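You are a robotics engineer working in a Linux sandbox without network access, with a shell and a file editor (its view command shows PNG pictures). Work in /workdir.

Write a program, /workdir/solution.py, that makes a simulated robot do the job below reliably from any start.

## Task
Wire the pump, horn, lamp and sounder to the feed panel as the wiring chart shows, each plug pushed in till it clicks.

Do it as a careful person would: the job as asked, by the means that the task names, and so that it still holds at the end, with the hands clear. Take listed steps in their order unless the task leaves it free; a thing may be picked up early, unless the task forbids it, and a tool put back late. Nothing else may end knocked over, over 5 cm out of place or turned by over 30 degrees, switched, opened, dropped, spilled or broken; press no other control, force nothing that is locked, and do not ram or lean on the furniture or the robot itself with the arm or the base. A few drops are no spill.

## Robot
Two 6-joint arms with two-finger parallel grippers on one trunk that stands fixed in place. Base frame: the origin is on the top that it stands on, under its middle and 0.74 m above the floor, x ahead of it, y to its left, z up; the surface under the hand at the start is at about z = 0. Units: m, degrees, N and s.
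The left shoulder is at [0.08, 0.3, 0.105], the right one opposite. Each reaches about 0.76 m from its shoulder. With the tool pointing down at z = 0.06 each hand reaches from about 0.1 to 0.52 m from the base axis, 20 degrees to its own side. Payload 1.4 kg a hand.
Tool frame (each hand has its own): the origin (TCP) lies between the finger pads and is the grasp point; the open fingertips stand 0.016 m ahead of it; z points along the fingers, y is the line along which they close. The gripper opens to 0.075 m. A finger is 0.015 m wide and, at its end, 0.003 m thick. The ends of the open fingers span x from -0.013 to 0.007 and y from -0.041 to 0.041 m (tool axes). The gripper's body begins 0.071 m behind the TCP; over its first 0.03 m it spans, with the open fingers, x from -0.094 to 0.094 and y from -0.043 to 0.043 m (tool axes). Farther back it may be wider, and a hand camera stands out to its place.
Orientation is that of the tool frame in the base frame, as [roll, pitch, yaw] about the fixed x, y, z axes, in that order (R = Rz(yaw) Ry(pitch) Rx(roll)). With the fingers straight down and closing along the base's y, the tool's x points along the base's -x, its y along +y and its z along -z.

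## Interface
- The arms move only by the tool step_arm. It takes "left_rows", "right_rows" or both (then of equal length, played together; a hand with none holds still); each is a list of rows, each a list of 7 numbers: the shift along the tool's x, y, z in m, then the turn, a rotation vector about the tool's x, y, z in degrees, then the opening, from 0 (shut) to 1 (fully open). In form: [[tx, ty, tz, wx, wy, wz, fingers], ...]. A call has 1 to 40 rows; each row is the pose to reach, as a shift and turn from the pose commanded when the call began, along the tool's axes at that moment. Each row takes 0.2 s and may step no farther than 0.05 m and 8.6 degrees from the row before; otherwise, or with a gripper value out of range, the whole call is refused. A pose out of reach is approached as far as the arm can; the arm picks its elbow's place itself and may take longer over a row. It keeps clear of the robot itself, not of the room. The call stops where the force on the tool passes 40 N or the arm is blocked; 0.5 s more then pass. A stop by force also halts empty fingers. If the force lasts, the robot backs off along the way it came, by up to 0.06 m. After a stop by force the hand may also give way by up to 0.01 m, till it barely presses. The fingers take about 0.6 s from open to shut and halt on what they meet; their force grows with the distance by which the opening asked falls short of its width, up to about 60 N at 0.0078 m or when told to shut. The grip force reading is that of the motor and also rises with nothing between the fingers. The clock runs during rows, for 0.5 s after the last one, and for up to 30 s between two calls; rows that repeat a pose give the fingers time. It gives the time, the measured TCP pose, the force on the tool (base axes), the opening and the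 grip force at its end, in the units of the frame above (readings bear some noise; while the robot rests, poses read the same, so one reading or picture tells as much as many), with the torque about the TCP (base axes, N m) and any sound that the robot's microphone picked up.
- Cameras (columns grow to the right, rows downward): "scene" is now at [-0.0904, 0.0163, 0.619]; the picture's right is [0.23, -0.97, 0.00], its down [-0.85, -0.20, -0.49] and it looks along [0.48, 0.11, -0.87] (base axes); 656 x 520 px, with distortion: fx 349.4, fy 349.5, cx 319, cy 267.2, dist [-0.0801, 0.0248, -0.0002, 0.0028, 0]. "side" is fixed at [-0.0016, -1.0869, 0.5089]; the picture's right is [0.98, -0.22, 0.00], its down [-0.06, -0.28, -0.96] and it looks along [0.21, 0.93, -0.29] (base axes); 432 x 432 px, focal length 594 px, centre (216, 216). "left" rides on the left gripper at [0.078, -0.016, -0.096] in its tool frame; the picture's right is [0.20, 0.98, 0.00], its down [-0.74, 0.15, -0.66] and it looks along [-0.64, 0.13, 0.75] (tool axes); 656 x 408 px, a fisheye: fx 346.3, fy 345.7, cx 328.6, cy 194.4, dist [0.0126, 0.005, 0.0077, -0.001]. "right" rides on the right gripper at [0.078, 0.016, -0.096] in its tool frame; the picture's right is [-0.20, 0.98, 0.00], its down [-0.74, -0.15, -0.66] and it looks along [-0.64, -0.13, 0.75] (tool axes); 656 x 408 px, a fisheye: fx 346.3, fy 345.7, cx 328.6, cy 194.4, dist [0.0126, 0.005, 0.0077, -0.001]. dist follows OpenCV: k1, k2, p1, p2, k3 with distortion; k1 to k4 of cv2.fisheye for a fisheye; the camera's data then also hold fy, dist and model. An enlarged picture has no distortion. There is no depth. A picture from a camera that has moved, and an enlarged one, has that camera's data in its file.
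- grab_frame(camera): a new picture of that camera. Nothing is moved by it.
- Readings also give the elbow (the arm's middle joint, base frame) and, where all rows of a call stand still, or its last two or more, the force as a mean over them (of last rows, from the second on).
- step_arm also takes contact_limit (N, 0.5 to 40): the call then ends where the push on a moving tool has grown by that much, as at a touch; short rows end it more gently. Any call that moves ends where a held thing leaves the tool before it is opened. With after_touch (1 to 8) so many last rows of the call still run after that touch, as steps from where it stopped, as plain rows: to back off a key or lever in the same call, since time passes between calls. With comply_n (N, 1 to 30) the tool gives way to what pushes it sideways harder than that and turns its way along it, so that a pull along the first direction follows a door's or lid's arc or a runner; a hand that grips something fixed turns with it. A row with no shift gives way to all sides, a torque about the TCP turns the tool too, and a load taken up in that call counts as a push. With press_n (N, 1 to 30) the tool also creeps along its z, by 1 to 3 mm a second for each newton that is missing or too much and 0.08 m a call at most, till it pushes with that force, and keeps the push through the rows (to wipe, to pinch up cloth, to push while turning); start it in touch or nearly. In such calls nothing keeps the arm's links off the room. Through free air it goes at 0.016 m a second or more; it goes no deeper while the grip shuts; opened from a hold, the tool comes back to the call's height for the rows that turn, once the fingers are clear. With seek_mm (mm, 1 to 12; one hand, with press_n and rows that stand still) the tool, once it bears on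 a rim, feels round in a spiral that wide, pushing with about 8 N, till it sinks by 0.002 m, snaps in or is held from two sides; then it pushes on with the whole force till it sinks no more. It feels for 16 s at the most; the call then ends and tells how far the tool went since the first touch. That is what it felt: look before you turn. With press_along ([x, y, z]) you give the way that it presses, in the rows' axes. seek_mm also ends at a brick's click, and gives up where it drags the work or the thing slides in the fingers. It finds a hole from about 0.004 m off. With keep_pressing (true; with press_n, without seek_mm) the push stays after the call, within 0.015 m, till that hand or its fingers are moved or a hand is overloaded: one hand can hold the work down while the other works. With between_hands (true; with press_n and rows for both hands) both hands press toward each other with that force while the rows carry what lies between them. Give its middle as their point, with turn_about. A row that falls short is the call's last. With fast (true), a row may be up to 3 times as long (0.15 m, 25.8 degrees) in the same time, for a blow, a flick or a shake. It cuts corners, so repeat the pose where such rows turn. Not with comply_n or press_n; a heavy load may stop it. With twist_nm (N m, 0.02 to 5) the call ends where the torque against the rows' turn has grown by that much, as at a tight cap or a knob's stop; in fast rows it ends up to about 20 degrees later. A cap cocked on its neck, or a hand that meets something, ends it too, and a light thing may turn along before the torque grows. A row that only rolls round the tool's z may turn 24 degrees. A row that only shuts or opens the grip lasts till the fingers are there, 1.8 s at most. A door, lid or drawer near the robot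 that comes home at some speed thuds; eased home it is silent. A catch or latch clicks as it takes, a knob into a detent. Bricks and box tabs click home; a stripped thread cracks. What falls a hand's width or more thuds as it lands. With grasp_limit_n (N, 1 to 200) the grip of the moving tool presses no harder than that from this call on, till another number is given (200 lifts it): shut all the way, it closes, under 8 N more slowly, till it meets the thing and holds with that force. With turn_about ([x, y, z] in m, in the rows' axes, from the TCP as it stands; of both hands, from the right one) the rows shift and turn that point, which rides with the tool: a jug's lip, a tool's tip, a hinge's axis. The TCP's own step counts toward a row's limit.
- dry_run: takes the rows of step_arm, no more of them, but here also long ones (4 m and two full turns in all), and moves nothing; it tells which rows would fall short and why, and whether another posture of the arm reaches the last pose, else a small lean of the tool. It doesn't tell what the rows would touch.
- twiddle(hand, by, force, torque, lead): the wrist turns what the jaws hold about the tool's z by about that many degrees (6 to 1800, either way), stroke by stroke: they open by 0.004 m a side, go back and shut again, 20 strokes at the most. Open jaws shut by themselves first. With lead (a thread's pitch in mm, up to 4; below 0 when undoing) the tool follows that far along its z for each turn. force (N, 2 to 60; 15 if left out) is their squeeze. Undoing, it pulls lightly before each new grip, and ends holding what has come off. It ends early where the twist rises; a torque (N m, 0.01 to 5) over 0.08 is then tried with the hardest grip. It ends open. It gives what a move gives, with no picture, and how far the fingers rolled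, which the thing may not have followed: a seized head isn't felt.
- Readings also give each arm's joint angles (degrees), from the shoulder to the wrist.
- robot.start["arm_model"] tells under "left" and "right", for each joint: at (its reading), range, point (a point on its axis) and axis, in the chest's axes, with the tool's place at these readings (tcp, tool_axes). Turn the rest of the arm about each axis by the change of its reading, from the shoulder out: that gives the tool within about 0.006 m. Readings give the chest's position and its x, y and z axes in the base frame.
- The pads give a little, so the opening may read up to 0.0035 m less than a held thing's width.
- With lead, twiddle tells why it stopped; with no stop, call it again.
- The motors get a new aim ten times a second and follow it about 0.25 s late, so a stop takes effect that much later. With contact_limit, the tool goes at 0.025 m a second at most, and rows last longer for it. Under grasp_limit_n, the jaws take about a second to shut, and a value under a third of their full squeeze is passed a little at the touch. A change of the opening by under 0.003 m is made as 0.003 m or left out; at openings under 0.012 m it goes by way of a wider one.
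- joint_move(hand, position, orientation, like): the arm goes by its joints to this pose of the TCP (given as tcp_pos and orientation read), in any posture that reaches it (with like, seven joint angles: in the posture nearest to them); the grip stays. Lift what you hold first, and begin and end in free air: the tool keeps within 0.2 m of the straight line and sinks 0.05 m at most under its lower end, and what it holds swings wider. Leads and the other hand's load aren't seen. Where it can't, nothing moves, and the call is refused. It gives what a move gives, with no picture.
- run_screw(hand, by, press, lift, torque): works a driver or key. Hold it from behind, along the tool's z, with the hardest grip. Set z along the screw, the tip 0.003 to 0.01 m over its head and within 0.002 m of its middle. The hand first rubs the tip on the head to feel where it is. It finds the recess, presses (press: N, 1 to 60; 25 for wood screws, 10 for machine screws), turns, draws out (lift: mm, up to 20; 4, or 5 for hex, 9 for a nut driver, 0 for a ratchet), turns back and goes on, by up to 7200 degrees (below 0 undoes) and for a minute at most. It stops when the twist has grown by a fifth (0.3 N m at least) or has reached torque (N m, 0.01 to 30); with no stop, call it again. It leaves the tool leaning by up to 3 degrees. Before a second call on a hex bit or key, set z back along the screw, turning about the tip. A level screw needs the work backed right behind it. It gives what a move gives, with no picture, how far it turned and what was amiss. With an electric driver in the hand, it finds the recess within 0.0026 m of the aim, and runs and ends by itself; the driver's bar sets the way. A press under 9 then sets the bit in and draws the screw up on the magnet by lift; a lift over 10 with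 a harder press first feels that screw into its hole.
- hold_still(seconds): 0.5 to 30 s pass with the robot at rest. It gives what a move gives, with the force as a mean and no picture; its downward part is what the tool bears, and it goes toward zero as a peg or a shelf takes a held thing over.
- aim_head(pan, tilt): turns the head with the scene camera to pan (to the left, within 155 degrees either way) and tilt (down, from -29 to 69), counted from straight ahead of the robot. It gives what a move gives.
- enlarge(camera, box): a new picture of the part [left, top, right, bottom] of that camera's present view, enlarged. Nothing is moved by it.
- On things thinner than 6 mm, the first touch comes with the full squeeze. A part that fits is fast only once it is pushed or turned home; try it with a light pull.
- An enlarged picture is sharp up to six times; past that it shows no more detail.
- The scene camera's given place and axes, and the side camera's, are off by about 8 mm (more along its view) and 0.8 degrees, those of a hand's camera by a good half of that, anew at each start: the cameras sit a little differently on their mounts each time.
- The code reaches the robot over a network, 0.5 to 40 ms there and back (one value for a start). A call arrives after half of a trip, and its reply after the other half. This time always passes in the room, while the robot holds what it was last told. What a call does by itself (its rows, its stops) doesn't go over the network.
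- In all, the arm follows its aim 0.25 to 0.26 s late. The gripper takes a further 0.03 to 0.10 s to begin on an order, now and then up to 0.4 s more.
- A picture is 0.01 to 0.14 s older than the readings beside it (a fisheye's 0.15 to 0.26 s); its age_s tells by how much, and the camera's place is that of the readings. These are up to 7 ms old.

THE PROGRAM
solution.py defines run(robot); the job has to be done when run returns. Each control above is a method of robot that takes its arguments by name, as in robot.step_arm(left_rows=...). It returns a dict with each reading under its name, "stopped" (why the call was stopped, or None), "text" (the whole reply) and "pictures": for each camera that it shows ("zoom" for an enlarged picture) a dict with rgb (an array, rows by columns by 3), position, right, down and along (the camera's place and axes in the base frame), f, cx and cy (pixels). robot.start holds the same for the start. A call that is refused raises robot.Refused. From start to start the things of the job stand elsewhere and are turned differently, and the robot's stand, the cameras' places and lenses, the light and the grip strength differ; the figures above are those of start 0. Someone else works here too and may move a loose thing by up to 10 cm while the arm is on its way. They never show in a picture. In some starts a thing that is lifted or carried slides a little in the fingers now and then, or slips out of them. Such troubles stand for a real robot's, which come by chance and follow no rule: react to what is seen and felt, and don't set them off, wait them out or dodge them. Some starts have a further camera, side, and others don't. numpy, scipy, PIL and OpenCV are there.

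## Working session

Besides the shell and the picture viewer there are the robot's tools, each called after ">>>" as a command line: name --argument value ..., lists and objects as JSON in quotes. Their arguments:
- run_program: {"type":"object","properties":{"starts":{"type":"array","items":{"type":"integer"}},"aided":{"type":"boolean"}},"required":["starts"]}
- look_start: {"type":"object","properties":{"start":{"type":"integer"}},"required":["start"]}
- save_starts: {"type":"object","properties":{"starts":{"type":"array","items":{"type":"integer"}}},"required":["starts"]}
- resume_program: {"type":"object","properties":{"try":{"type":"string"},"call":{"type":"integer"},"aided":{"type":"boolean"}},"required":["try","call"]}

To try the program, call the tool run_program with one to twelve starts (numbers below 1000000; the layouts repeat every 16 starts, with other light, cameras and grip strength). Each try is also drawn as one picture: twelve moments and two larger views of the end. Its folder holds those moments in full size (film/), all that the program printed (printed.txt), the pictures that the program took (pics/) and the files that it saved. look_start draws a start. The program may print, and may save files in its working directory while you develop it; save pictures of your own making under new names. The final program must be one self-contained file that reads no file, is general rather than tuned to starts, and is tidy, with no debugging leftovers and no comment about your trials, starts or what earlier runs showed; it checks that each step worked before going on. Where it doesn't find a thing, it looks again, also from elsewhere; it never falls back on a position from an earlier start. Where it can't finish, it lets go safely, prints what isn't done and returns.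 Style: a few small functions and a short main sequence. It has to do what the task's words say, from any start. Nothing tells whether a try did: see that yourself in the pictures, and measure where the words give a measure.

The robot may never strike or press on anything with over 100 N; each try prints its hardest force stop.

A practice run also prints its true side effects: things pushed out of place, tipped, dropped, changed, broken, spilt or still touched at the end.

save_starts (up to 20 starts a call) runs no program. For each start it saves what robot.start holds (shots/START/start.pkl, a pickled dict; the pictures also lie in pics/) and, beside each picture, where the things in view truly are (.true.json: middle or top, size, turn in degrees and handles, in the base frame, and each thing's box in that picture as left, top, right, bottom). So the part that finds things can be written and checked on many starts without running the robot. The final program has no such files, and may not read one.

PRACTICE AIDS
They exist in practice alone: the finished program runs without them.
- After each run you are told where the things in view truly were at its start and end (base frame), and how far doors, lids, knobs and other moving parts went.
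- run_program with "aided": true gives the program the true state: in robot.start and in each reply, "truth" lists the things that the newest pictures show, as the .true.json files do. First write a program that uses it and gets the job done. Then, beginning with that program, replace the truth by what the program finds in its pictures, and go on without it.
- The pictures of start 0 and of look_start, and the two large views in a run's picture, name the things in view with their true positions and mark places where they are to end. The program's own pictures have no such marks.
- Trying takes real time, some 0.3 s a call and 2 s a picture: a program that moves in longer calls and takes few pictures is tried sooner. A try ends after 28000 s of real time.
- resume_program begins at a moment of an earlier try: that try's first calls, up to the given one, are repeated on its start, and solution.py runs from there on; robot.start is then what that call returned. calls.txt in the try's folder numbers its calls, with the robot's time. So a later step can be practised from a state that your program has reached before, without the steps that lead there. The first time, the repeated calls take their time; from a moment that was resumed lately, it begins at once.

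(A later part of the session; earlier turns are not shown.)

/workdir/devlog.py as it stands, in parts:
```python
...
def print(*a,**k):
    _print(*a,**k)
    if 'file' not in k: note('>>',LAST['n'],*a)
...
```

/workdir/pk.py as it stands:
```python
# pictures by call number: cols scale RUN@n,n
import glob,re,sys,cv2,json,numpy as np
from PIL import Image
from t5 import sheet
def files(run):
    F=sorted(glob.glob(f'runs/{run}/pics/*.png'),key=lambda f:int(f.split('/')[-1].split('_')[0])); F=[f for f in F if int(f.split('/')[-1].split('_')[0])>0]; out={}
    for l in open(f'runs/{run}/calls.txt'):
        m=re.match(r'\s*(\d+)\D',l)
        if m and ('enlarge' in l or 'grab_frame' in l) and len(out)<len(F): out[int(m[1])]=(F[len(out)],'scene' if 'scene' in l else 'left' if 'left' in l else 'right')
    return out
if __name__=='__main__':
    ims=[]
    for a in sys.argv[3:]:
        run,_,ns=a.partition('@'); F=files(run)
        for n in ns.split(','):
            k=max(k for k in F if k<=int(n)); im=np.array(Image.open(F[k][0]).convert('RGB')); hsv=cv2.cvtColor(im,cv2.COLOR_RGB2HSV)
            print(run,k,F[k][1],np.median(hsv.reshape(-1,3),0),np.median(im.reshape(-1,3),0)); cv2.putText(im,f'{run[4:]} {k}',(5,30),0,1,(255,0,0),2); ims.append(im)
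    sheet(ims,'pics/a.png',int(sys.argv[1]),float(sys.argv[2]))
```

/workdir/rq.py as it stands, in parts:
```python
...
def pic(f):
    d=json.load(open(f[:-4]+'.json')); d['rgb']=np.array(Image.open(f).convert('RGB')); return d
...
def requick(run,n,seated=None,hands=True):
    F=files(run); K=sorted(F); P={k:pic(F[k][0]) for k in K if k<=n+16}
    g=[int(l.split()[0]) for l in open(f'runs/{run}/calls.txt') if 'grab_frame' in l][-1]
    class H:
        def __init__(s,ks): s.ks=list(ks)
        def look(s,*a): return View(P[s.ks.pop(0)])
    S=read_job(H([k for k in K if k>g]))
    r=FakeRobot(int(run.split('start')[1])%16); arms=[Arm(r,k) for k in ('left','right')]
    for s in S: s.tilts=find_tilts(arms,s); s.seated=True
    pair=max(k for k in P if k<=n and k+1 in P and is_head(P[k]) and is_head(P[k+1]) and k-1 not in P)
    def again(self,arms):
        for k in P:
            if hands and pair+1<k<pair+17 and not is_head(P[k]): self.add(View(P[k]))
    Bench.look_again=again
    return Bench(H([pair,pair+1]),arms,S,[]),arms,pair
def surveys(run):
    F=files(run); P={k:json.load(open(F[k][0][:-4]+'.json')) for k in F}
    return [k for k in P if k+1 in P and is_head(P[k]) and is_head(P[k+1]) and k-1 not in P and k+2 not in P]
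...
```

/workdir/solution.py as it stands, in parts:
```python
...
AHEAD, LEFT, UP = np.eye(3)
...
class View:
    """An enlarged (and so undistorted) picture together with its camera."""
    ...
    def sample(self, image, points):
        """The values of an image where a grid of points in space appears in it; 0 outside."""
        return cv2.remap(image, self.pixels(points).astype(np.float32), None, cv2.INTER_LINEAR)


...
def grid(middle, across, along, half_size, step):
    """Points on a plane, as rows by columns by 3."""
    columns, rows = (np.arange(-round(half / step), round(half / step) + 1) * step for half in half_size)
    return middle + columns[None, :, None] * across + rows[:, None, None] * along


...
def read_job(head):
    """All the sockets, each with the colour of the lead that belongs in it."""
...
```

View /workdir/pics/a.png

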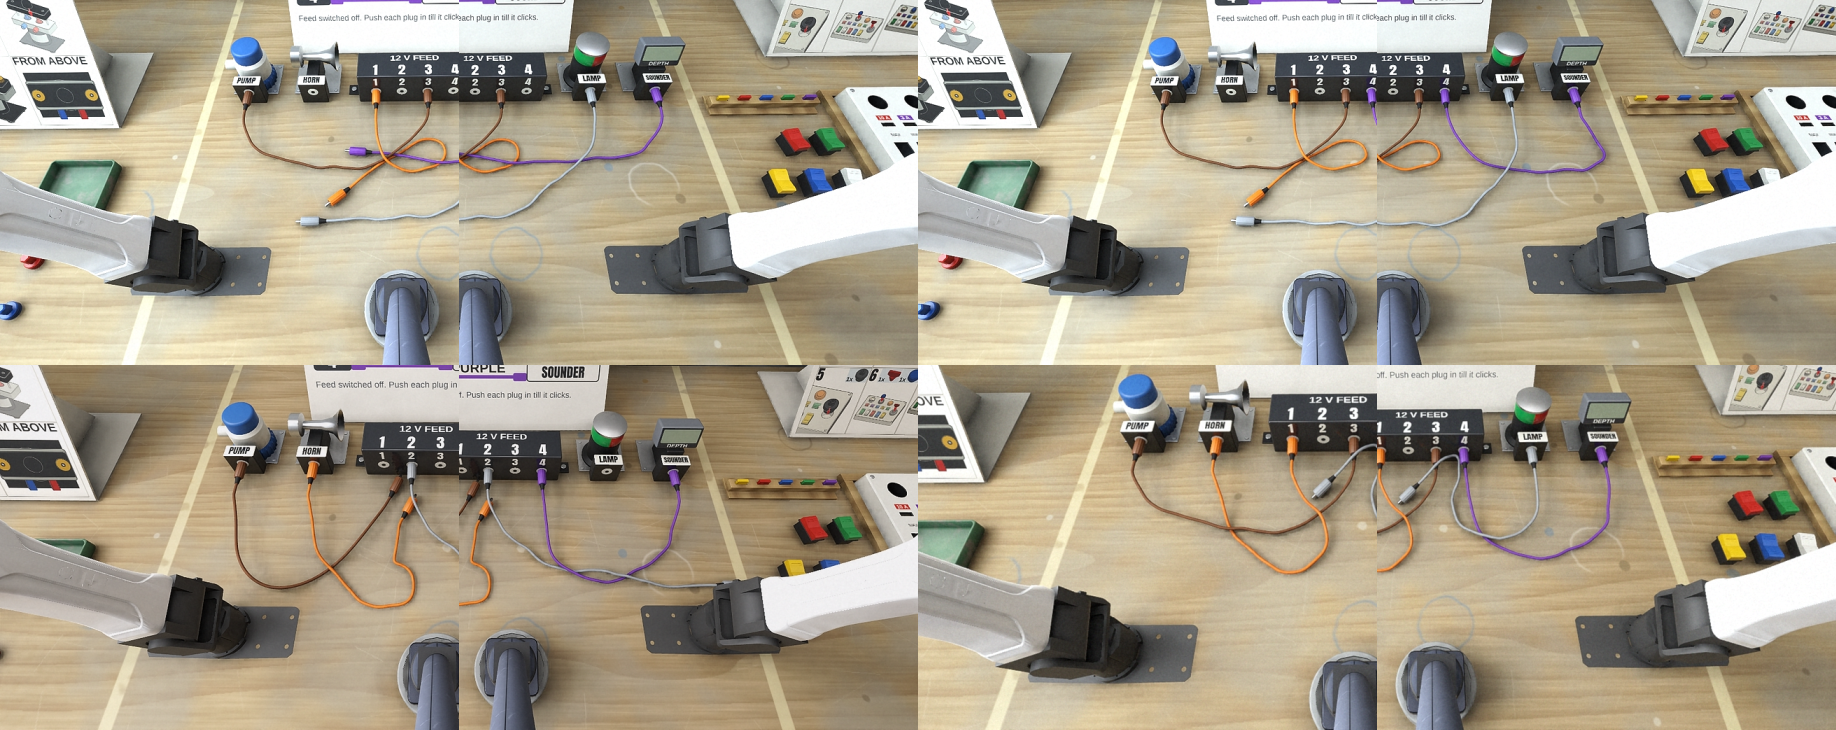

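>>> run_program --starts '[124,125,126,127,136,137,138,139,140,141,142,143]' --aided false

```text
start 124: the program ran to its end; ended at 940 s after 742 calls; force stops 0; side effects: none; picture: runs/032_start124/film.png
truly, at the start (base frame, m): orange lead middle [0.332, -0.133, 0.003]; orange plug middle [0.366, 0.109, 0.008], turned -9.0 degrees; orange plug middle [0.297, -0.376, 0.008], turned 174.0 degrees; grey lead middle [0.171, -0.031, 0.003]; grey plug middle [0.173, 0.214, 0.008], turned 0.0 degrees; grey plug middle [0.169, -0.276, 0.008], turned 180.0 degrees; brown lead middle [0.358, 0.057, 0.004]; brown plug middle [0.369, 0.3, 0.007], turned -4.0 degrees; brown plug middle [0.406, -0.177, 0.007], turned -154.0 degrees; purple lead middle [0.232, -0.081, 0.003]; purple plug middle [0.252, 0.163, 0.008], turned -5.0 degrees; purple plug middle [0.212, -0.325, 0.008], turned 175.0 degrees; yellow fuse middle [0.41, -0.465, 0.022], turned -90.0 degrees; red fuse middle [0.41, -0.505, 0.022], turned -90.0 degrees; blue fuse middle [0.41, -0.545, 0.022], turned -90.0 degrees; fuse rack middle [0.41, -0.545, 0.011], turned 0.0 degrees
truly, at the end (base frame, m): orange lead middle [0.285, 0.091, 0.014]; orange plug middle [0.41, 0.16, 0.034], turned 90.0 degrees; orange plug middle [0.41, 0.042, 0.034], turned 88.0 degrees; grey lead middle [0.289, -0.113, 0.015]; grey plug middle [0.41, -0.006, 0.034], turned 92.0 degrees; grey plug middle [0.41, -0.22, 0.034], turned 89.0 degrees; brown lead middle [0.314, 0.116, 0.016]; brown plug middle [0.41, 0.28, 0.034], turned -90.0 degrees; brown plug middle [0.41, -0.054, 0.034], turned -89.0 degrees; purple lead middle [0.296, -0.228, 0.015]; purple plug middle [0.41, -0.102,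 0.034], turned -90.0 degrees; purple plug middle [0.41, -0.34, 0.034], turned -89.0 degrees; deck wash pump middle [0.172, 0.73, 0.065], turned -90.0 degrees; new blue valve middle [0.055, 0.56, 0.013], turned -90.0 degrees; white rocker switch middle [0.24, -0.615, 0.017], turned -98.0 degrees; blue rocker switch middle [0.24, -0.557, 0.017], turned -94.0 degrees
Starting afresh: the purple plug cannot be made out.
All plugs are seated.

start 125: the program ran to its end; ended at 1355 s after 1088 calls; force stops 1, the hardest at 40 N; side effects: none; picture: runs/032_start125/film.png
truly, at the start (base frame, m): orange lead middle [0.388, -0.134, 0.003]; orange plug middle [0.376, 0.111, 0.008], turned 3.0 degrees; orange plug middle [0.4, -0.378, 0.008], turned -177.0 degrees; grey lead middle [0.165, 0.017, 0.003]; grey plug middle [0.196, 0.26, 0.008], turned -7.0 degrees; grey plug middle [0.135, -0.226, 0.008], turned 173.0 degrees; brown lead middle [0.352, -0.043, 0.003]; brown plug middle [0.333, 0.201, 0.008], turned 4.0 degrees; brown plug middle [0.372, -0.287, 0.008], turned 5.0 degrees; purple lead middle [0.336, 0.089, 0.004]; purple plug middle [0.298, 0.33, 0.007], turned 8.0 degrees; purple plug middle [0.411, -0.142, 0.007], turned -156.0 degrees; yellow fuse middle [0.41, -0.465, 0.022], turned -90.0 degrees; red fuse middle [0.41, -0.505, 0.022], turned -90.0 degrees; blue fuse middle [0.41, -0.545, 0.022], turned -90.0 degrees; fuse rack middle [0.41, -0.545, 0.011], turned 0.0 degrees
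truly, at the end (base frame, m): orange lead middle [0.297, 0.062, 0.013]; orange plug middle [0.41, 0.16, 0.034], turned 91.0 degrees; orange plug middle [0.41, 0.042, 0.034], turned 89.0 degrees; grey lead middle [0.291, -0.113, 0.014]; grey plug middle [0.41, -0.006, 0.034], turned 91.0 degrees; grey plug middle [0.41, -0.22, 0.034], turned -87.0 degrees; brown lead middle [0.315, 0.116, 0.019]; brown plug middle [0.41, 0.28, 0.034], turned -92.0 degrees; brown plug middle [0.41, -0.054, 0.034], turned -90.0 degrees; purple lead middle [0.293, -0.221, 0.016]; purple plug middle [0.41, -0.102, 0.034], turned -89.0 degrees; purple plug middle [0.41, -0.34, 0.034], turned -88.0 degrees; new blue valve middle [0.055, 0.56, 0.013], turned -90.0 degrees; white rocker switch middle [0.24, -0.615, 0.017], turned -98.0 degrees; blue rocker switch middle [0.24, -0.557, 0.017], turned -94.0 degrees; yellow rocker switch middle [0.24, -0.499, 0.017], turned -90.0 degrees
Starting afresh: the right arm was stopped: stopped in row 1 (right hand): the force on the tool passed its limit at 40 N (the readings are from after the stop); the commanded pose is now the measured one.
All plugs are seated.

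start 126: the program ran to its end; ended at 1159 s after 910 calls; force stops 0; side effects: none; picture: runs/032_start126/film.png
truly, at the start (base frame, m): orange lead middle [0.3, 0.022, 0.015]; orange plug middle [0.295, 0.265, 0.007], turned -180.0 degrees; orange plug middle [0.33, -0.213, 0.062], turned -37.0 degrees; grey lead middle [0.131, -0.091, 0.003]; grey plug middle [0.097, 0.151, 0.008], turned 8.0 degrees; grey plug middle [0.166, -0.333, 0.008], turned -172.0 degrees; brown lead middle [0.27, -0.095, 0.003]; brown plug middle [0.237, 0.148, 0.008], turned 7.0 degrees; brown plug middle [0.304, -0.337, 0.008], turned 5.0 degrees; purple lead middle [0.165, 0.114, 0.003]; purple plug middle [0.172, 0.358, 0.008], turned -2.0 degrees; purple plug middle [0.158, -0.131, 0.008], turned 178.0 degrees; yellow fuse middle [0.31, -0.415, 0.022], turned -90.0 degrees; red fuse middle [0.31, -0.455, 0.022], turned -90.0 degrees; blue fuse middle [0.31, -0.495, 0.022], turned -90.0 degrees; fuse rack middle [0.31, -0.495, 0.011], turned 0.0 degrees
truly, at the end (base frame, m): orange lead middle [0.201, 0.096, 0.017]; orange plug middle [0.31, 0.209, 0.034], turned -88.0 degrees; orange plug middle [0.31, 0.092, 0.034], turned -90.0 degrees; grey lead middle [0.198, -0.077, 0.015]; grey plug middle [0.31, 0.043, 0.034], turned 95.0 degrees; grey plug middle [0.31, -0.17, 0.034], turned 88.0 degrees; brown lead middle [0.213, 0.161, 0.02]; brown plug middle [0.31, 0.33, 0.034], turned 90.0 degrees; brown plug middle [0.31, -0.004, 0.034], turned 90.0 degrees; purple lead middle [0.193, -0.169, 0.015]; purple plug middle [0.31, -0.052, 0.034], turned -89.0 degrees; purple plug middle [0.31, -0.29, 0.034], turned -90.0 degrees; green scrap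 tray middle [0.145, 0.59, 0.013], turned -90.0 degrees; white rocker switch middle [0.14, -0.565, 0.017], turned -98.0 degrees; blue rocker switch middle [0.14, -0.507, 0.017], turned -94.0 degrees; green rocker switch middle [0.218, -0.565, 0.017], turned -86.0 degrees
Starting afresh: the right arm fell short of its aim.
All plugs are seated.

start 127: the program ran to its end; ended at 909 s after 755 calls; force stops 0; side effects: none; picture: runs/032_start127/film.png
truly, at the start (base frame, m): orange lead middle [0.27, 0.074, 0.003]; orange plug middle [0.281, 0.319, 0.008], turned -2.0 degrees; orange plug middle [0.261, -0.17, 0.008], turned 178.0 degrees; grey lead middle [0.132, 0.011, 0.003]; grey plug middle [0.14, 0.256, 0.008], turned -2.0 degrees; grey plug middle [0.125, -0.233, 0.008], turned 178.0 degrees; brown lead middle [0.299, -0.146, 0.003]; brown plug middle [0.342, 0.095, 0.008], turned -10.0 degrees; brown plug middle [0.256, -0.387, 0.008], turned 170.0 degrees; purple lead middle [0.226, 0.026, 0.003]; purple plug middle [0.232, 0.271, 0.008], turned -1.0 degrees; purple plug middle [0.22, -0.218, 0.008], turned 178.0 degrees; yellow fuse middle [0.36, -0.465, 0.022], turned -90.0 degrees; red fuse middle [0.36, -0.505, 0.022], turned -90.0 degrees; blue fuse middle [0.36, -0.545, 0.022], turned -90.0 degrees; fuse rack middle [0.36, -0.545, 0.011], turned 0.0 degrees
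truly, at the end (base frame, m): orange lead middle [0.235, 0.103, 0.015]; orange plug middle [0.36, 0.16, 0.034], turned 90.0 degrees; orange plug middle [0.36, 0.042, 0.034], turned 89.0 degrees; grey lead middle [0.24, -0.115, 0.016]; grey plug middle [0.36, -0.006, 0.034], turned -90.0 degrees; grey plug middle [0.36, -0.22, 0.034], turned -90.0 degrees; brown lead middle [0.265, 0.115, 0.014]; brown plug middle [0.36, 0.28, 0.034], turned -90.0 degrees; brown plug middle [0.36, -0.054, 0.034], turned -89.0 degrees; purple lead middle [0.243, -0.222, 0.014]; purple plug middle [0.36, -0.102, 0.034], turned 90.0 degrees; purple plug middle [0.36, -0.34, 0.034], turned 90.0 degrees; new blue valve middle [0.005, 0.56, 0.013], turned -90.0 degrees; new red valve middle [0.075, 0.56, 0.013], turned -90.0 degrees; black pump head middle [0.075, 0.9, 0.02], turned 0.0 degrees; white rocker switch middle [0.19, -0.615, 0.017], turned -98.0 degrees
All plugs are seated.

start 136: the program ran to its end; ended at 5298 s after 2605 calls; force stops 0; side effects: none; picture: runs/032_start136/film.png
truly, at the start (base frame, m): orange lead middle [0.249, -0.018, 0.005]; orange plug middle [0.299, 0.22, 0.007], turned -7.0 degrees; orange plug middle [0.195, -0.256, 0.007], turned 170.0 degrees; grey lead middle [0.12, -0.098, 0.003]; grey plug middle [0.113, 0.147, 0.008], turned 2.0 degrees; grey plug middle [0.128, -0.343, 0.008], turned -178.0 degrees; brown lead middle [0.261, 0.055, 0.007]; brown plug middle [0.251, 0.298, 0.007], turned -173.0 degrees; brown plug middle [0.261, -0.188, 0.007], turned 1.0 degrees; purple lead middle [0.226, 0.148, 0.005]; purple plug middle [0.172, 0.387, 0.007], turned -167.0 degrees; purple plug middle [0.293, -0.087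, 0.008], turned 32.0 degrees; yellow fuse middle [0.31, -0.415, 0.022], turned -90.0 degrees; red fuse middle [0.31, -0.455, 0.022], turned -90.0 degrees; blue fuse middle [0.31, -0.495, 0.022], turned -90.0 degrees; fuse rack middle [0.31, -0.495, 0.011], turned 0.0 degrees
truly, at the end (base frame, m): orange lead middle [0.19, 0.122, 0.016]; orange plug middle [0.31, 0.21, 0.034], turned -91.0 degrees; orange plug middle [0.31, 0.092, 0.034], turned -89.0 degrees; grey lead middle [0.189, -0.066, 0.014]; grey plug middle [0.31, 0.044, 0.034], turned 91.0 degrees; grey plug middle [0.309, -0.17, 0.033], turned 83.0 degrees; brown lead middle [0.209, -0.065, 0.012]; brown plug middle [0.28, 0.056, 0.008], turned -41.0 degrees; brown plug middle [0.308, -0.005, 0.034], turned 89.0 degrees; purple lead middle [0.26, -0.095, 0.014]; purple plug middle [0.31, -0.053, 0.034], turned 94.0 degrees; purple plug middle [0.421, -0.118, 0.008], turned 104.0 degrees; deck wash pump middle [0.072, 0.78, 0.065], turned -90.0 degrees; new red valve middle [0.025, 0.61, 0.013], turned -90.0 degrees; new blue valve middle [-0.045, 0.61, 0.013], turned -90.0 degrees; green scrap tray middle [0.145, 0.59, 0.013], turned -90.0 degrees
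Starting afresh: the fingers do not hold the brown lead as they should.
Starting afresh: the purple lead is not where it was seen.
Starting afresh: the purple lead is not where it was seen.
Starting afresh: the purple lead is not where it was seen.
Starting afresh: the purple lead is not where it was seen.
Starting afresh: the purple plug cannot be made out.
Giving up: no loose plug can be reached.
Not done: the brown plug in the device of row 3, the purple plug in the device of row 4

start 137: the program ran to its end; ended at 1341 s after 863 calls; force stops 1, the hardest at 40 N; side effects: none; picture: runs/032_start137/film.png
truly, at the start (base frame, m): orange lead middle [0.231, -0.131, 0.003]; orange plug middle [0.221, 0.113, 0.008], turned 2.0 degrees; orange plug middle [0.241, -0.376, 0.008], turned -178.0 degrees; grey lead middle [0.148, -0.087, 0.003]; grey plug middle [0.166, 0.157, 0.008], turned -4.0 degrees; grey plug middle [0.131, -0.331, 0.008], turned 176.0 degrees; brown lead middle [0.34, 0.026, 0.003]; brown plug middle [0.344, 0.271, 0.008], turned -1.0 degrees; brown plug middle [0.337, -0.219, 0.008], turned 179.0 degrees; purple lead middle [0.275, -0.029, 0.003]; purple plug middle [0.259, 0.215, 0.008], turned 4.0 degrees; purple plug middle [0.293, -0.273, 0.008], turned -176.0 degrees; yellow fuse middle [0.36, -0.465, 0.022], turned -90.0 degrees; red fuse middle [0.36, -0.505, 0.022], turned -90.0 degrees; blue fuse middle [0.36, -0.545, 0.022], turned -90.0 degrees; fuse rack middle [0.36, -0.545, 0.011], turned 0.0 degrees
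truly, at the end (base frame, m): orange lead middle [0.241, 0.071, 0.015]; orange plug middle [0.359, 0.16, 0.034], turned 95.0 degrees; orange plug middle [0.36, 0.042, 0.034], turned 90.0 degrees; grey lead middle [0.243, -0.095, 0.017]; grey plug middle [0.36, -0.006, 0.034], turned 104.0 degrees; grey plug middle [0.36, -0.22, 0.034], turned -91.0 degrees; brown lead middle [0.276, 0.114, 0.014]; brown plug middle [0.36, 0.28, 0.034], turned -91.0 degrees; brown plug middle [0.36, -0.054, 0.034], turned -89.0 degrees; purple lead middle [0.244, -0.219, 0.014]; purple plug middle [0.36, -0.102, 0.034], turned -93.0 degrees; purple plug middle [0.36, -0.34, 0.034], turned -87.0 degrees; deck wash pump middle [0.122, 0.73, 0.065], turned -90.0 degrees; new blue valve middle [0.005, 0.56, 0.013], turned -90.0 degrees; new red valve middle [0.075, 0.56, 0.013], turned -90.0 degrees; white rocker switch middle [0.19, -0.615, 0.017], turned -98.0 degrees
Starting afresh: the right arm was stopped: stopped in row 1 (right hand): the force on the tool passed its limit at 40 N (the readings are from after the stop); the commanded pose is now the measured one.
All plugs are seated.

start 138: the program ran to its end; ended at 1879 s after 1402 calls; force stops 0; side effects: none; picture: runs/032_start138/film.png
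truly, at the start (base frame, m): orange lead middle [0.294, 0.034, 0.007]; orange plug middle [0.335, 0.276, 0.007], turned -9.0 degrees; orange plug middle [0.263, -0.21, 0.007], turned 173.0 degrees; grey lead middle [0.141, 0.239, 0.003]; grey plug middle [0.204, 0.475, 0.008], turned -15.0 degrees; grey plug middle [0.079, 0.002, 0.008], turned 165.0 degrees; brown lead middle [0.322, 0.133, 0.004]; brown plug middle [0.292, 0.375, 0.007], turned 6.0 degrees; brown plug middle [0.322, -0.11, 0.007], turned 168.0 degrees; purple lead middle [0.261, 0.239, 0.003]; purple plug middle [0.258, 0.483, 0.008], turned 1.0 degrees; purple plug middle [0.265, -0.006, 0.008], turned -179.0 degrees; yellow fuse middle [0.36, -0.315, 0.022], turned -90.0 degrees; red fuse middle [0.36, -0.355, 0.022], turned -90.0 degrees; blue fuse middle [0.36, -0.395, 0.022], turned -90.0 degrees; fuse rack middle [0.36, -0.395, 0.011], turned 0.0 degrees
truly, at the end (base frame, m): orange lead middle [0.258, 0.208, 0.027]; orange plug middle [0.359, 0.309, 0.035], turned -89.0 degrees; orange plug middle [0.36, 0.192, 0.033], turned -91.0 degrees; grey lead middle [0.242, 0.041, 0.016]; grey plug middle [0.36, 0.144, 0.034], turned 91.0 degrees; grey plug middle [0.36, -0.07, 0.034], turned 83.0 degrees; brown lead middle [0.32, 0.234, 0.031]; brown plug middle [0.358, 0.428, 0.034], turned -87.0 degrees; brown plug middle [0.36, 0.096, 0.034], turned -89.0 degrees; purple lead middle [0.26, -0.035, 0.013]; purple plug middle [0.36, 0.049, 0.034], turned 90.0 degrees; purple plug middle [0.359, -0.189, 0.034], turned 79.0 degrees; new blue valve middle [0.005, 0.71, 0.013], turned -90.0 degrees; new red valve middle [0.075, 0.71, 0.013], turned -90.0 degrees; deck wash pump middle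 [0.122, 0.88, 0.065], turned -90.0 degrees; green scrap tray middle [0.195, 0.69, 0.013], turned -90.0 degrees
Starting afresh: the socket's ring is not in view.
Starting afresh: the socket's ring cannot be made out.
Starting afresh: the fingers do not hold the brown lead as they should.
Starting afresh: the fingers do not hold the brown lead as they should.
Starting afresh: the socket's ring cannot be made out.
All plugs are seated.

start 139: the program ran to its end; ended at 843 s after 599 calls; force stops 0; side effects: none; picture: runs/032_start139/film.png
truly, at the start (base frame, m): orange lead middle [0.386, -0.003, 0.003]; orange plug middle [0.377, 0.242, 0.008], turned 2.0 degrees; orange plug middle [0.396, -0.248, 0.008], turned -178.0 degrees; grey lead middle [0.205, -0.022, 0.003]; grey plug middle [0.212, 0.221, 0.008], turned 2.0 degrees; grey plug middle [0.232, -0.264, 0.008], turned -166.0 degrees; brown lead middle [0.35, -0.009, 0.003]; brown plug middle [0.344, 0.235, 0.008], turned 1.0 degrees; brown plug middle [0.356, -0.254, 0.008], turned -179.0 degrees; purple lead middle [0.203, -0.1, 0.005]; purple plug middle [0.261, 0.137, 0.007], turned 170.0 degrees; purple plug middle [0.167, -0.34, 0.007], turned 2.0 degrees; yellow fuse middle [0.41, -0.465, 0.022], turned -90.0 degrees; red fuse middle [0.41, -0.505, 0.022], turned -90.0 degrees; blue fuse middle [0.41, -0.545, 0.022], turned -90.0 degrees; fuse rack middle [0.41, -0.545, 0.011], turned 0.0 degrees
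truly, at the end (base frame, m): orange lead middle [0.284, 0.098, 0.016]; orange plug middle [0.41, 0.16, 0.034], turned -91.0 degrees; orange plug middle [0.41, 0.042, 0.034], turned -88.0 degrees; grey lead middle [0.289, -0.114, 0.015]; grey plug middle [0.41, -0.006, 0.034], turned -91.0 degrees; grey plug middle [0.41, -0.22, 0.034], turned -89.0 degrees; brown lead middle [0.314, 0.115, 0.014]; brown plug middle [0.41, 0.28, 0.034], turned -94.0 degrees; brown plug middle [0.41, -0.054, 0.034], turned 87.0 degrees; purple lead middle [0.293, -0.218, 0.015]; purple plug middle [0.41, -0.102, 0.034], turned 90.0 degrees; purple plug middle [0.41, -0.34, 0.034], turned 90.0 degrees; deck wash pump middle [0.172, 0.73, 0.065], turned -90.0 degrees; new blue valve middle [0.055, 0.56, 0.013], turned -90.0 degrees; new red valve middle [0.125, 0.56, 0.013], turned -90.0 degrees; white rocker switch middle [0.24, -0.615, 0.017], turned -98.0 degrees
Starting afresh: a pose is out of the right arm's reach.
Starting afresh: a pose is out of the right arm's reach.
All plugs are seated.

start 140: the program ran to its end; ended at 955 s after 789 calls; force stops 0; side effects: none; picture: runs/032_start140/film.png
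truly, at the start (base frame, m): orange lead middle [0.332, -0.133, 0.003]; orange plug middle [0.366, 0.109, 0.008], turned -9.0 degrees; orange plug middle [0.297, -0.376, 0.008], turned 174.0 degrees; grey lead middle [0.171, -0.031, 0.003]; grey plug middle [0.173, 0.214, 0.008], turned 0.0 degrees; grey plug middle [0.169, -0.276, 0.008], turned 180.0 degrees; brown lead middle [0.358, 0.057, 0.004]; brown plug middle [0.369, 0.3, 0.007], turned -4.0 degrees; brown plug middle [0.406, -0.177, 0.007], turned -154.0 degrees; purple lead middle [0.232, -0.081, 0.003]; purple plug middle [0.252, 0.163, 0.008], turned -5.0 degrees; purple plug middle [0.212, -0.325, 0.008], turned 175.0 degrees; yellow fuse middle [0.41, -0.465, 0.022], turned -90.0 degrees; red fuse middle [0.41, -0.505, 0.022], turned -90.0 degrees; blue fuse middle [0.41, -0.545, 0.022], turned -90.0 degrees; fuse rack middle [0.41, -0.545, 0.011], turned 0.0 degrees
truly, at the end (base frame, m): orange lead middle [0.285, 0.092, 0.014]; orange plug middle [0.41, 0.16, 0.034], turned 90.0 degrees; orange plug middle [0.41, 0.042, 0.034], turned 88.0 degrees; grey lead middle [0.289, -0.113, 0.015]; grey plug middle [0.41, -0.006, 0.034], turned 91.0 degrees; grey plug middle [0.41, -0.22, 0.034], turned 89.0 degrees; brown lead middle [0.314, 0.116, 0.016]; brown plug middle [0.41, 0.28, 0.034], turned -91.0 degrees; brown plug middle [0.41, -0.054, 0.034], turned -88.0 degrees; purple lead middle [0.293, -0.219, 0.016]; purple plug middle [0.41, -0.102, 0.034], turned -90.0 degrees; purple plug middle [0.41, -0.34, 0.034], turned -89.0 degrees; deck wash pump middle [0.172, 0.73, 0.065], turned -90.0 degrees; new blue valve middle [0.055, 0.56, 0.013], turned -90.0 degrees; new red valve middle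 [0.125, 0.56, 0.013], turned -90.0 degrees; white rocker switch middle [0.24, -0.615, 0.017], turned -98.0 degrees
Starting afresh: a pose is out of the left arm's reach.
All plugs are seated.

start 141: the program ran to its end; ended at 1861 s after 1399 calls; force stops 0; side effects: none; picture: runs/032_start141/film.png
truly, at the start (base frame, m): orange lead middle [0.388, -0.134, 0.003]; orange plug middle [0.376, 0.111, 0.008], turned 3.0 degrees; orange plug middle [0.4, -0.378, 0.008], turned -177.0 degrees; grey lead middle [0.165, 0.017, 0.003]; grey plug middle [0.196, 0.26, 0.008], turned -7.0 degrees; grey plug middle [0.135, -0.226, 0.008], turned 173.0 degrees; brown lead middle [0.352, -0.043, 0.003]; brown plug middle [0.333, 0.201, 0.008], turned 4.0 degrees; brown plug middle [0.372, -0.287, 0.008], turned 5.0 degrees; purple lead middle [0.336, 0.089, 0.004]; purple plug middle [0.298, 0.33, 0.007], turned 8.0 degrees; purple plug middle [0.411, -0.142, 0.007], turned -156.0 degrees; yellow fuse middle [0.41, -0.465, 0.022], turned -90.0 degrees; red fuse middle [0.41, -0.505, 0.022], turned -90.0 degrees; blue fuse middle [0.41, -0.545, 0.022], turned -90.0 degrees; fuse rack middle [0.41, -0.545, 0.011], turned 0.0 degrees
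truly, at the end (base frame, m): orange lead middle [0.302, 0.054, 0.013]; orange plug middle [0.41, 0.16, 0.034], turned 91.0 degrees; orange plug middle [0.41, 0.041, 0.034], turned 90.0 degrees; grey lead middle [0.29, -0.113, 0.015]; grey plug middle [0.41, -0.006, 0.034], turned -92.0 degrees; grey plug middle [0.41, -0.22, 0.034], turned -89.0 degrees; brown lead middle [0.314, 0.117, 0.016]; brown plug middle [0.41, 0.28, 0.034], turned -93.0 degrees; brown plug middle [0.41, -0.054, 0.034], turned 88.0 degrees; purple lead middle [0.293, -0.224, 0.013]; purple plug middle [0.41, -0.102, 0.034], turned 95.0 degrees; purple plug middle [0.41, -0.34, 0.034], turned -88.0 degrees; deck wash pump middle [0.172, 0.73, 0.065], turned -90.0 degrees; new blue valve middle [0.055, 0.56, 0.013], turned -90.0 degrees; white rocker switch middle [0.24, -0.615, 0.017], turned -98.0 degrees; blue rocker switch middle [0.24, -0.557, 0.017], turned -94.0 degrees
Starting afresh: the brown plug has slid in the fingers.
Starting afresh: the brown plug has turned.
Starting afresh: the purple plug has slid in the fingers.
Starting afresh: the brown plug has slid in the fingers.
Starting afresh: the socket's ring cannot be made out.
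All plugs are seated.

start 142: the program ran to its end; ended at 1088 s after 791 calls; force stops 0; side effects: none; picture: runs/032_start142/film.png
truly, at the start (base frame, m): orange lead middle [0.3, 0.022, 0.015]; orange plug middle [0.295, 0.265, 0.007], turned -180.0 degrees; orange plug middle [0.33, -0.213, 0.062], turned -37.0 degrees; grey lead middle [0.131, -0.091, 0.003]; grey plug middle [0.097, 0.151, 0.008], turned 8.0 degrees; grey plug middle [0.166, -0.333, 0.008], turned -172.0 degrees; brown lead middle [0.27, -0.095, 0.003]; brown plug middle [0.237, 0.148, 0.008], turned 7.0 degrees; brown plug middle [0.304, -0.337, 0.008], turned 5.0 degrees; purple lead middle [0.165, 0.114, 0.003]; purple plug middle [0.172, 0.358, 0.008], turned -2.0 degrees; purple plug middle [0.158, -0.131, 0.008], turned 178.0 degrees; yellow fuse middle [0.31, -0.415, 0.022], turned -90.0 degrees; red fuse middle [0.31, -0.455, 0.022], turned -90.0 degrees; blue fuse middle [0.31, -0.495, 0.022], turned -90.0 degrees; fuse rack middle [0.31, -0.495, 0.011], turned 0.0 degrees
truly, at the end (base frame, m): orange lead middle [0.192, 0.119, 0.015]; orange plug middle [0.31, 0.21, 0.034], turned -91.0 degrees; orange plug middle [0.31, 0.091, 0.034], turned -85.0 degrees; grey lead middle [0.189, -0.06, 0.015]; grey plug middle [0.31, 0.044, 0.034], turned 93.0 degrees; grey plug middle [0.31, -0.17, 0.034], turned 90.0 degrees; brown lead middle [0.212, 0.16, 0.02]; brown plug middle [0.31, 0.33, 0.034], turned 90.0 degrees; brown plug middle [0.31, -0.004, 0.034], turned 89.0 degrees; purple lead middle [0.194, -0.166, 0.016]; purple plug middle [0.31, -0.052, 0.034], turned -91.0 degrees; purple plug middle [0.31, -0.29, 0.034], turned -90.0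 degrees; deck wash pump middle [0.072, 0.78, 0.065], turned -90.0 degrees; new red valve middle [0.025, 0.61, 0.013], turned -90.0 degrees; new blue valve middle [-0.045, 0.61, 0.013], turned -90.0 degrees; green scrap tray middle [0.145, 0.59, 0.013], turned -90.0 degrees
Starting afresh: a pose is out of the right arm's reach.
Starting afresh: a pose is out of the right arm's reach.
All plugs are seated.

start 143: the program ran to its end; ended at 1146 s after 941 calls; force stops 0; side effects: none; picture: runs/032_start143/film.png
truly, at the start (base frame, m): orange lead middle [0.27, 0.074, 0.003]; orange plug middle [0.281, 0.319, 0.008], turned -2.0 degrees; orange plug middle [0.261, -0.17, 0.008], turned 178.0 degrees; grey lead middle [0.132, 0.011, 0.003]; grey plug middle [0.14, 0.256, 0.008], turned -2.0 degrees; grey plug middle [0.125, -0.233, 0.008], turned 178.0 degrees; brown lead middle [0.299, -0.146, 0.003]; brown plug middle [0.342, 0.095, 0.008], turned -10.0 degrees; brown plug middle [0.256, -0.387, 0.008], turned 170.0 degrees; purple lead middle [0.226, 0.026, 0.003]; purple plug middle [0.232, 0.271, 0.008], turned -1.0 degrees; purple plug middle [0.22, -0.218, 0.008], turned 178.0 degrees; yellow fuse middle [0.36, -0.465, 0.022], turned -90.0 degrees; red fuse middle [0.36, -0.505, 0.022], turned -90.0 degrees; blue fuse middle [0.36, -0.545, 0.022], turned -90.0 degrees; fuse rack middle [0.36, -0.545, 0.011], turned 0.0 degrees
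truly, at the end (base frame, m): orange lead middle [0.258, 0.084, 0.014]; orange plug middle [0.36, 0.16, 0.034], turned 90.0 degrees; orange plug middle [0.36, 0.042, 0.034], turned 91.0 degrees; grey lead middle [0.239, -0.113, 0.017]; grey plug middle [0.36, -0.006, 0.034], turned -93.0 degrees; grey plug middle [0.36, -0.22, 0.034], turned -91.0 degrees; brown lead middle [0.263, 0.107, 0.017]; brown plug middle [0.36, 0.28, 0.034], turned 91.0 degrees; brown plug middle [0.36, -0.054, 0.034], turned 88.0 degrees; purple lead middle [0.243, -0.221, 0.014]; purple plug middle [0.36, -0.102, 0.034], turned 90.0 degrees; purple plug middle [0.36, -0.34, 0.034], turned 89.0 degrees; deck wash pump middle [0.122, 0.73, 0.065], turned -90.0 degrees; new blue valve middle [0.005, 0.56, 0.013], turned -90.0 degrees; new red valve middle [0.075, 0.56, 0.013], turned -90.0 degrees; white rocker switch middle [0.19, -0.615, 0.017], turned -98.0 degrees
Starting afresh: the fingers did not get round the grey plug.
All plugs are seated.
```

View /workdir/runs/032_start136/film.png

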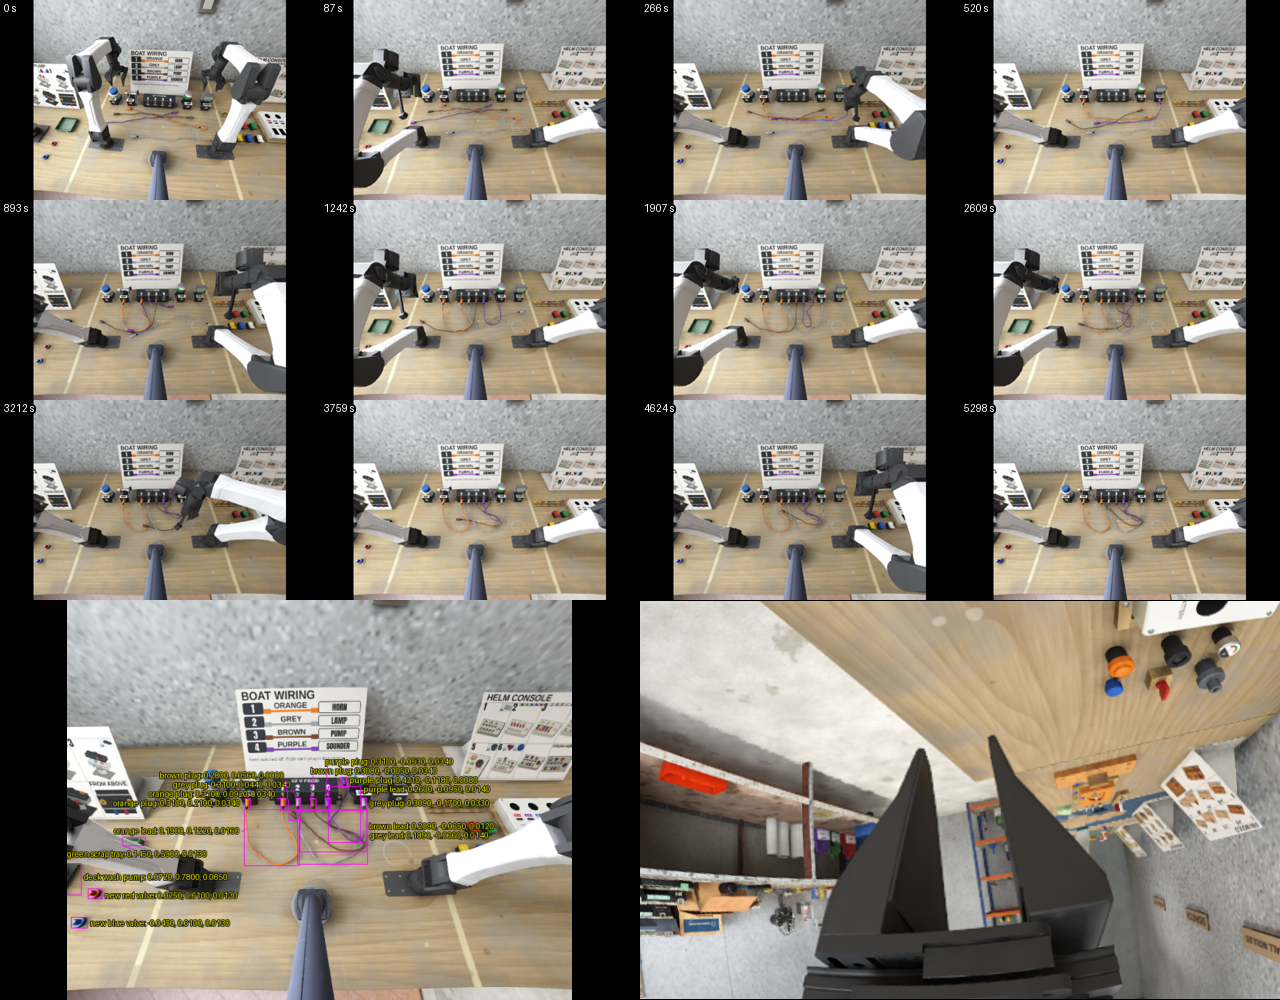

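```bash
cd /workdir; cp solution.py solution_v7.py; cat > sv.py <<'EOF'
# crop of the work area in every survey of a plain run:  RUN [first last]
from rq import *
run=sys.argv[1]; F=files(run); K=surveys(run); a,b=(map(int,sys.argv[2:4]) if len(sys.argv)>2 else (0,9999)); ims=[]
T={int(l.split()[0]):l.split()[1] for l in open(f'runs/{run}/calls.txt') if l[0].isdigit()}
g=[int(l.split()[0]) for l in open(f'runs/{run}/calls.txt') if 'grab_frame' in l][-1]
class H:
    ks=[k for k in sorted(F) if k>g]
    def look(s,*a): return View(pic(F[s.ks.pop(0)][0]))
S=read_job(H()); mid=np.mean([s.place for s in S if s.feed],0)
G=grid(np.array([mid[0]-.08,mid[1],0.]),-LEFT,-AHEAD,(.44,.22),.0019)
for k in K:
    if not a<=k<=b: continue
    L,R=(View(pic(F[j][0])) for j in (k,k+1)); im=L.sample(L.rgb,G); h=im.shape[1]//2; im[:,h:]=R.sample(R.rgb,G)[:,h:]
    cv2.putText(im,f'{k} {T[k]}',(5,22),0,.7,(255,0,0),2); ims.append(im)
while len(ims)%4: ims.append(ims[0]*0)
cv2.imwrite('pics/a.png',np.vstack([np.hstack(ims[i:i+4]) for i in range(0,len(ims),4)])[...,::-1]); print(K)
EOF
python3 sv.py 032_start136 0 1400
```

```text
[68, 146, 207, 266, 341, 419, 496, 565, 639, 704, 775, 840, 903, 968, 1029, 1096, 1165, 1210, 1271, 1303, 1335, 1399, 1469, 1528, 1593, 1658, 1690, 1767, 1834, 1898, 1964, 2034, 2098, 2163, 2229, 2293, 2358, 2435, 2467, 2499, 2530, 2548, 2577]
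```

View /workdir/pics/a.png

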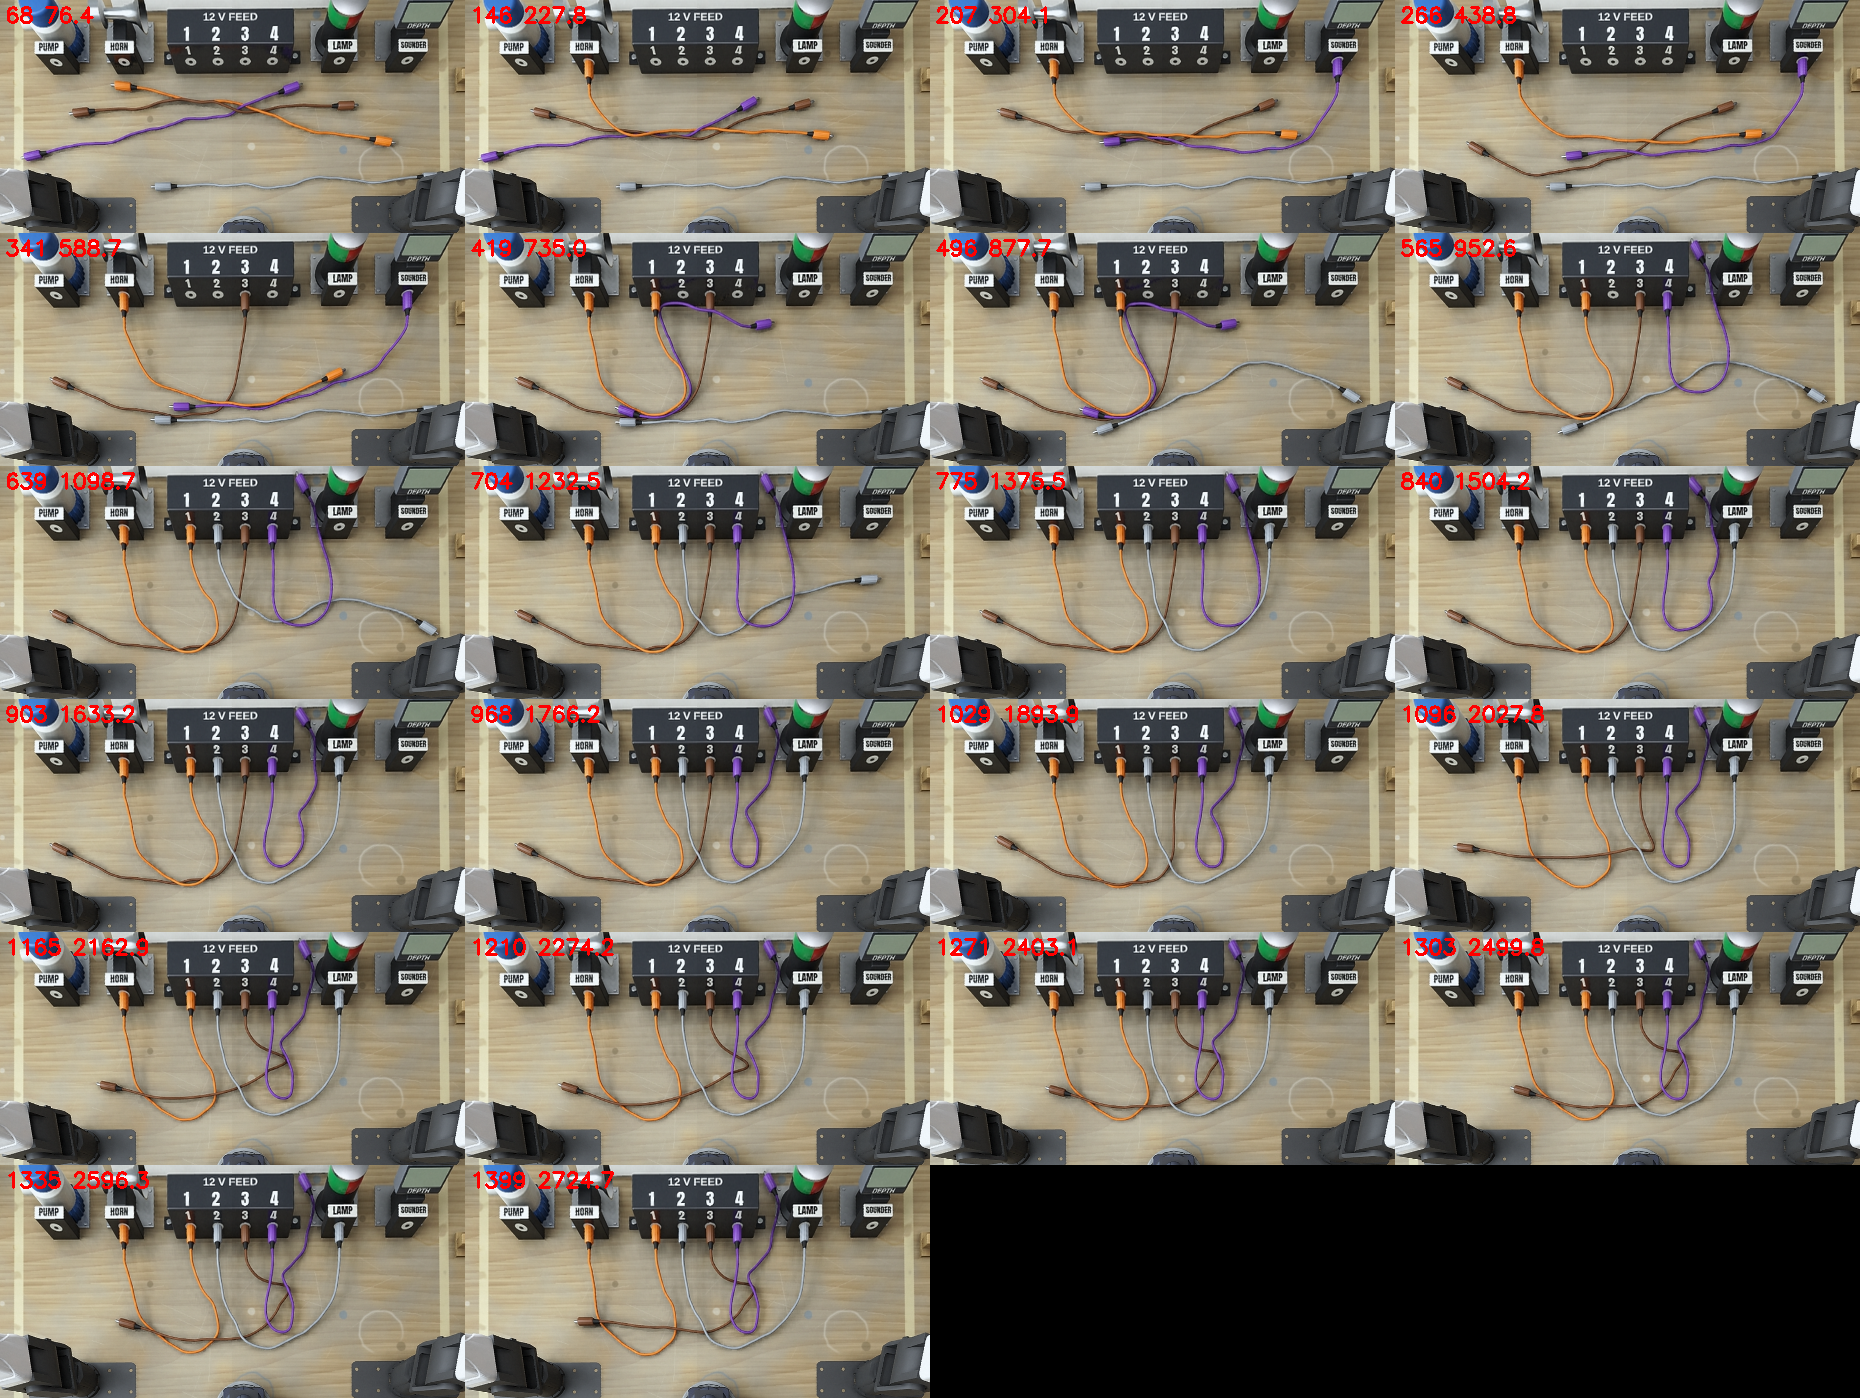

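```bash
cd /workdir && python3 sv.py 032_start138; tail -70 runs/032_start138/calls.txt | awk '{printf "%s", ($4=="enlarge"?"E":($4=="dry_run"?"d":"s"))}'; echo; cp pics/a.png pics/b.png; python3 sv.py 032_start141
```

```text
[57, 114, 170, 220, 276, 334, 390, 446, 496, 539, 596, 653, 700, 742, 783, 825, 870, 912, 943, 990, 1032, 1077, 1108, 1170, 1212, 1253]
sEsssssEssssssssssdssEEEEEEEEEEdsdsEdsEsEsssssEssssssssssdssEEEEEEEEEE
[54, 108, 155, 210, 258, 316, 378, 433, 499, 556, 612, 662, 720, 777, 824, 837, 887, 948, 1015, 1060, 1122, 1183, 1240, 1286, 1335]
```

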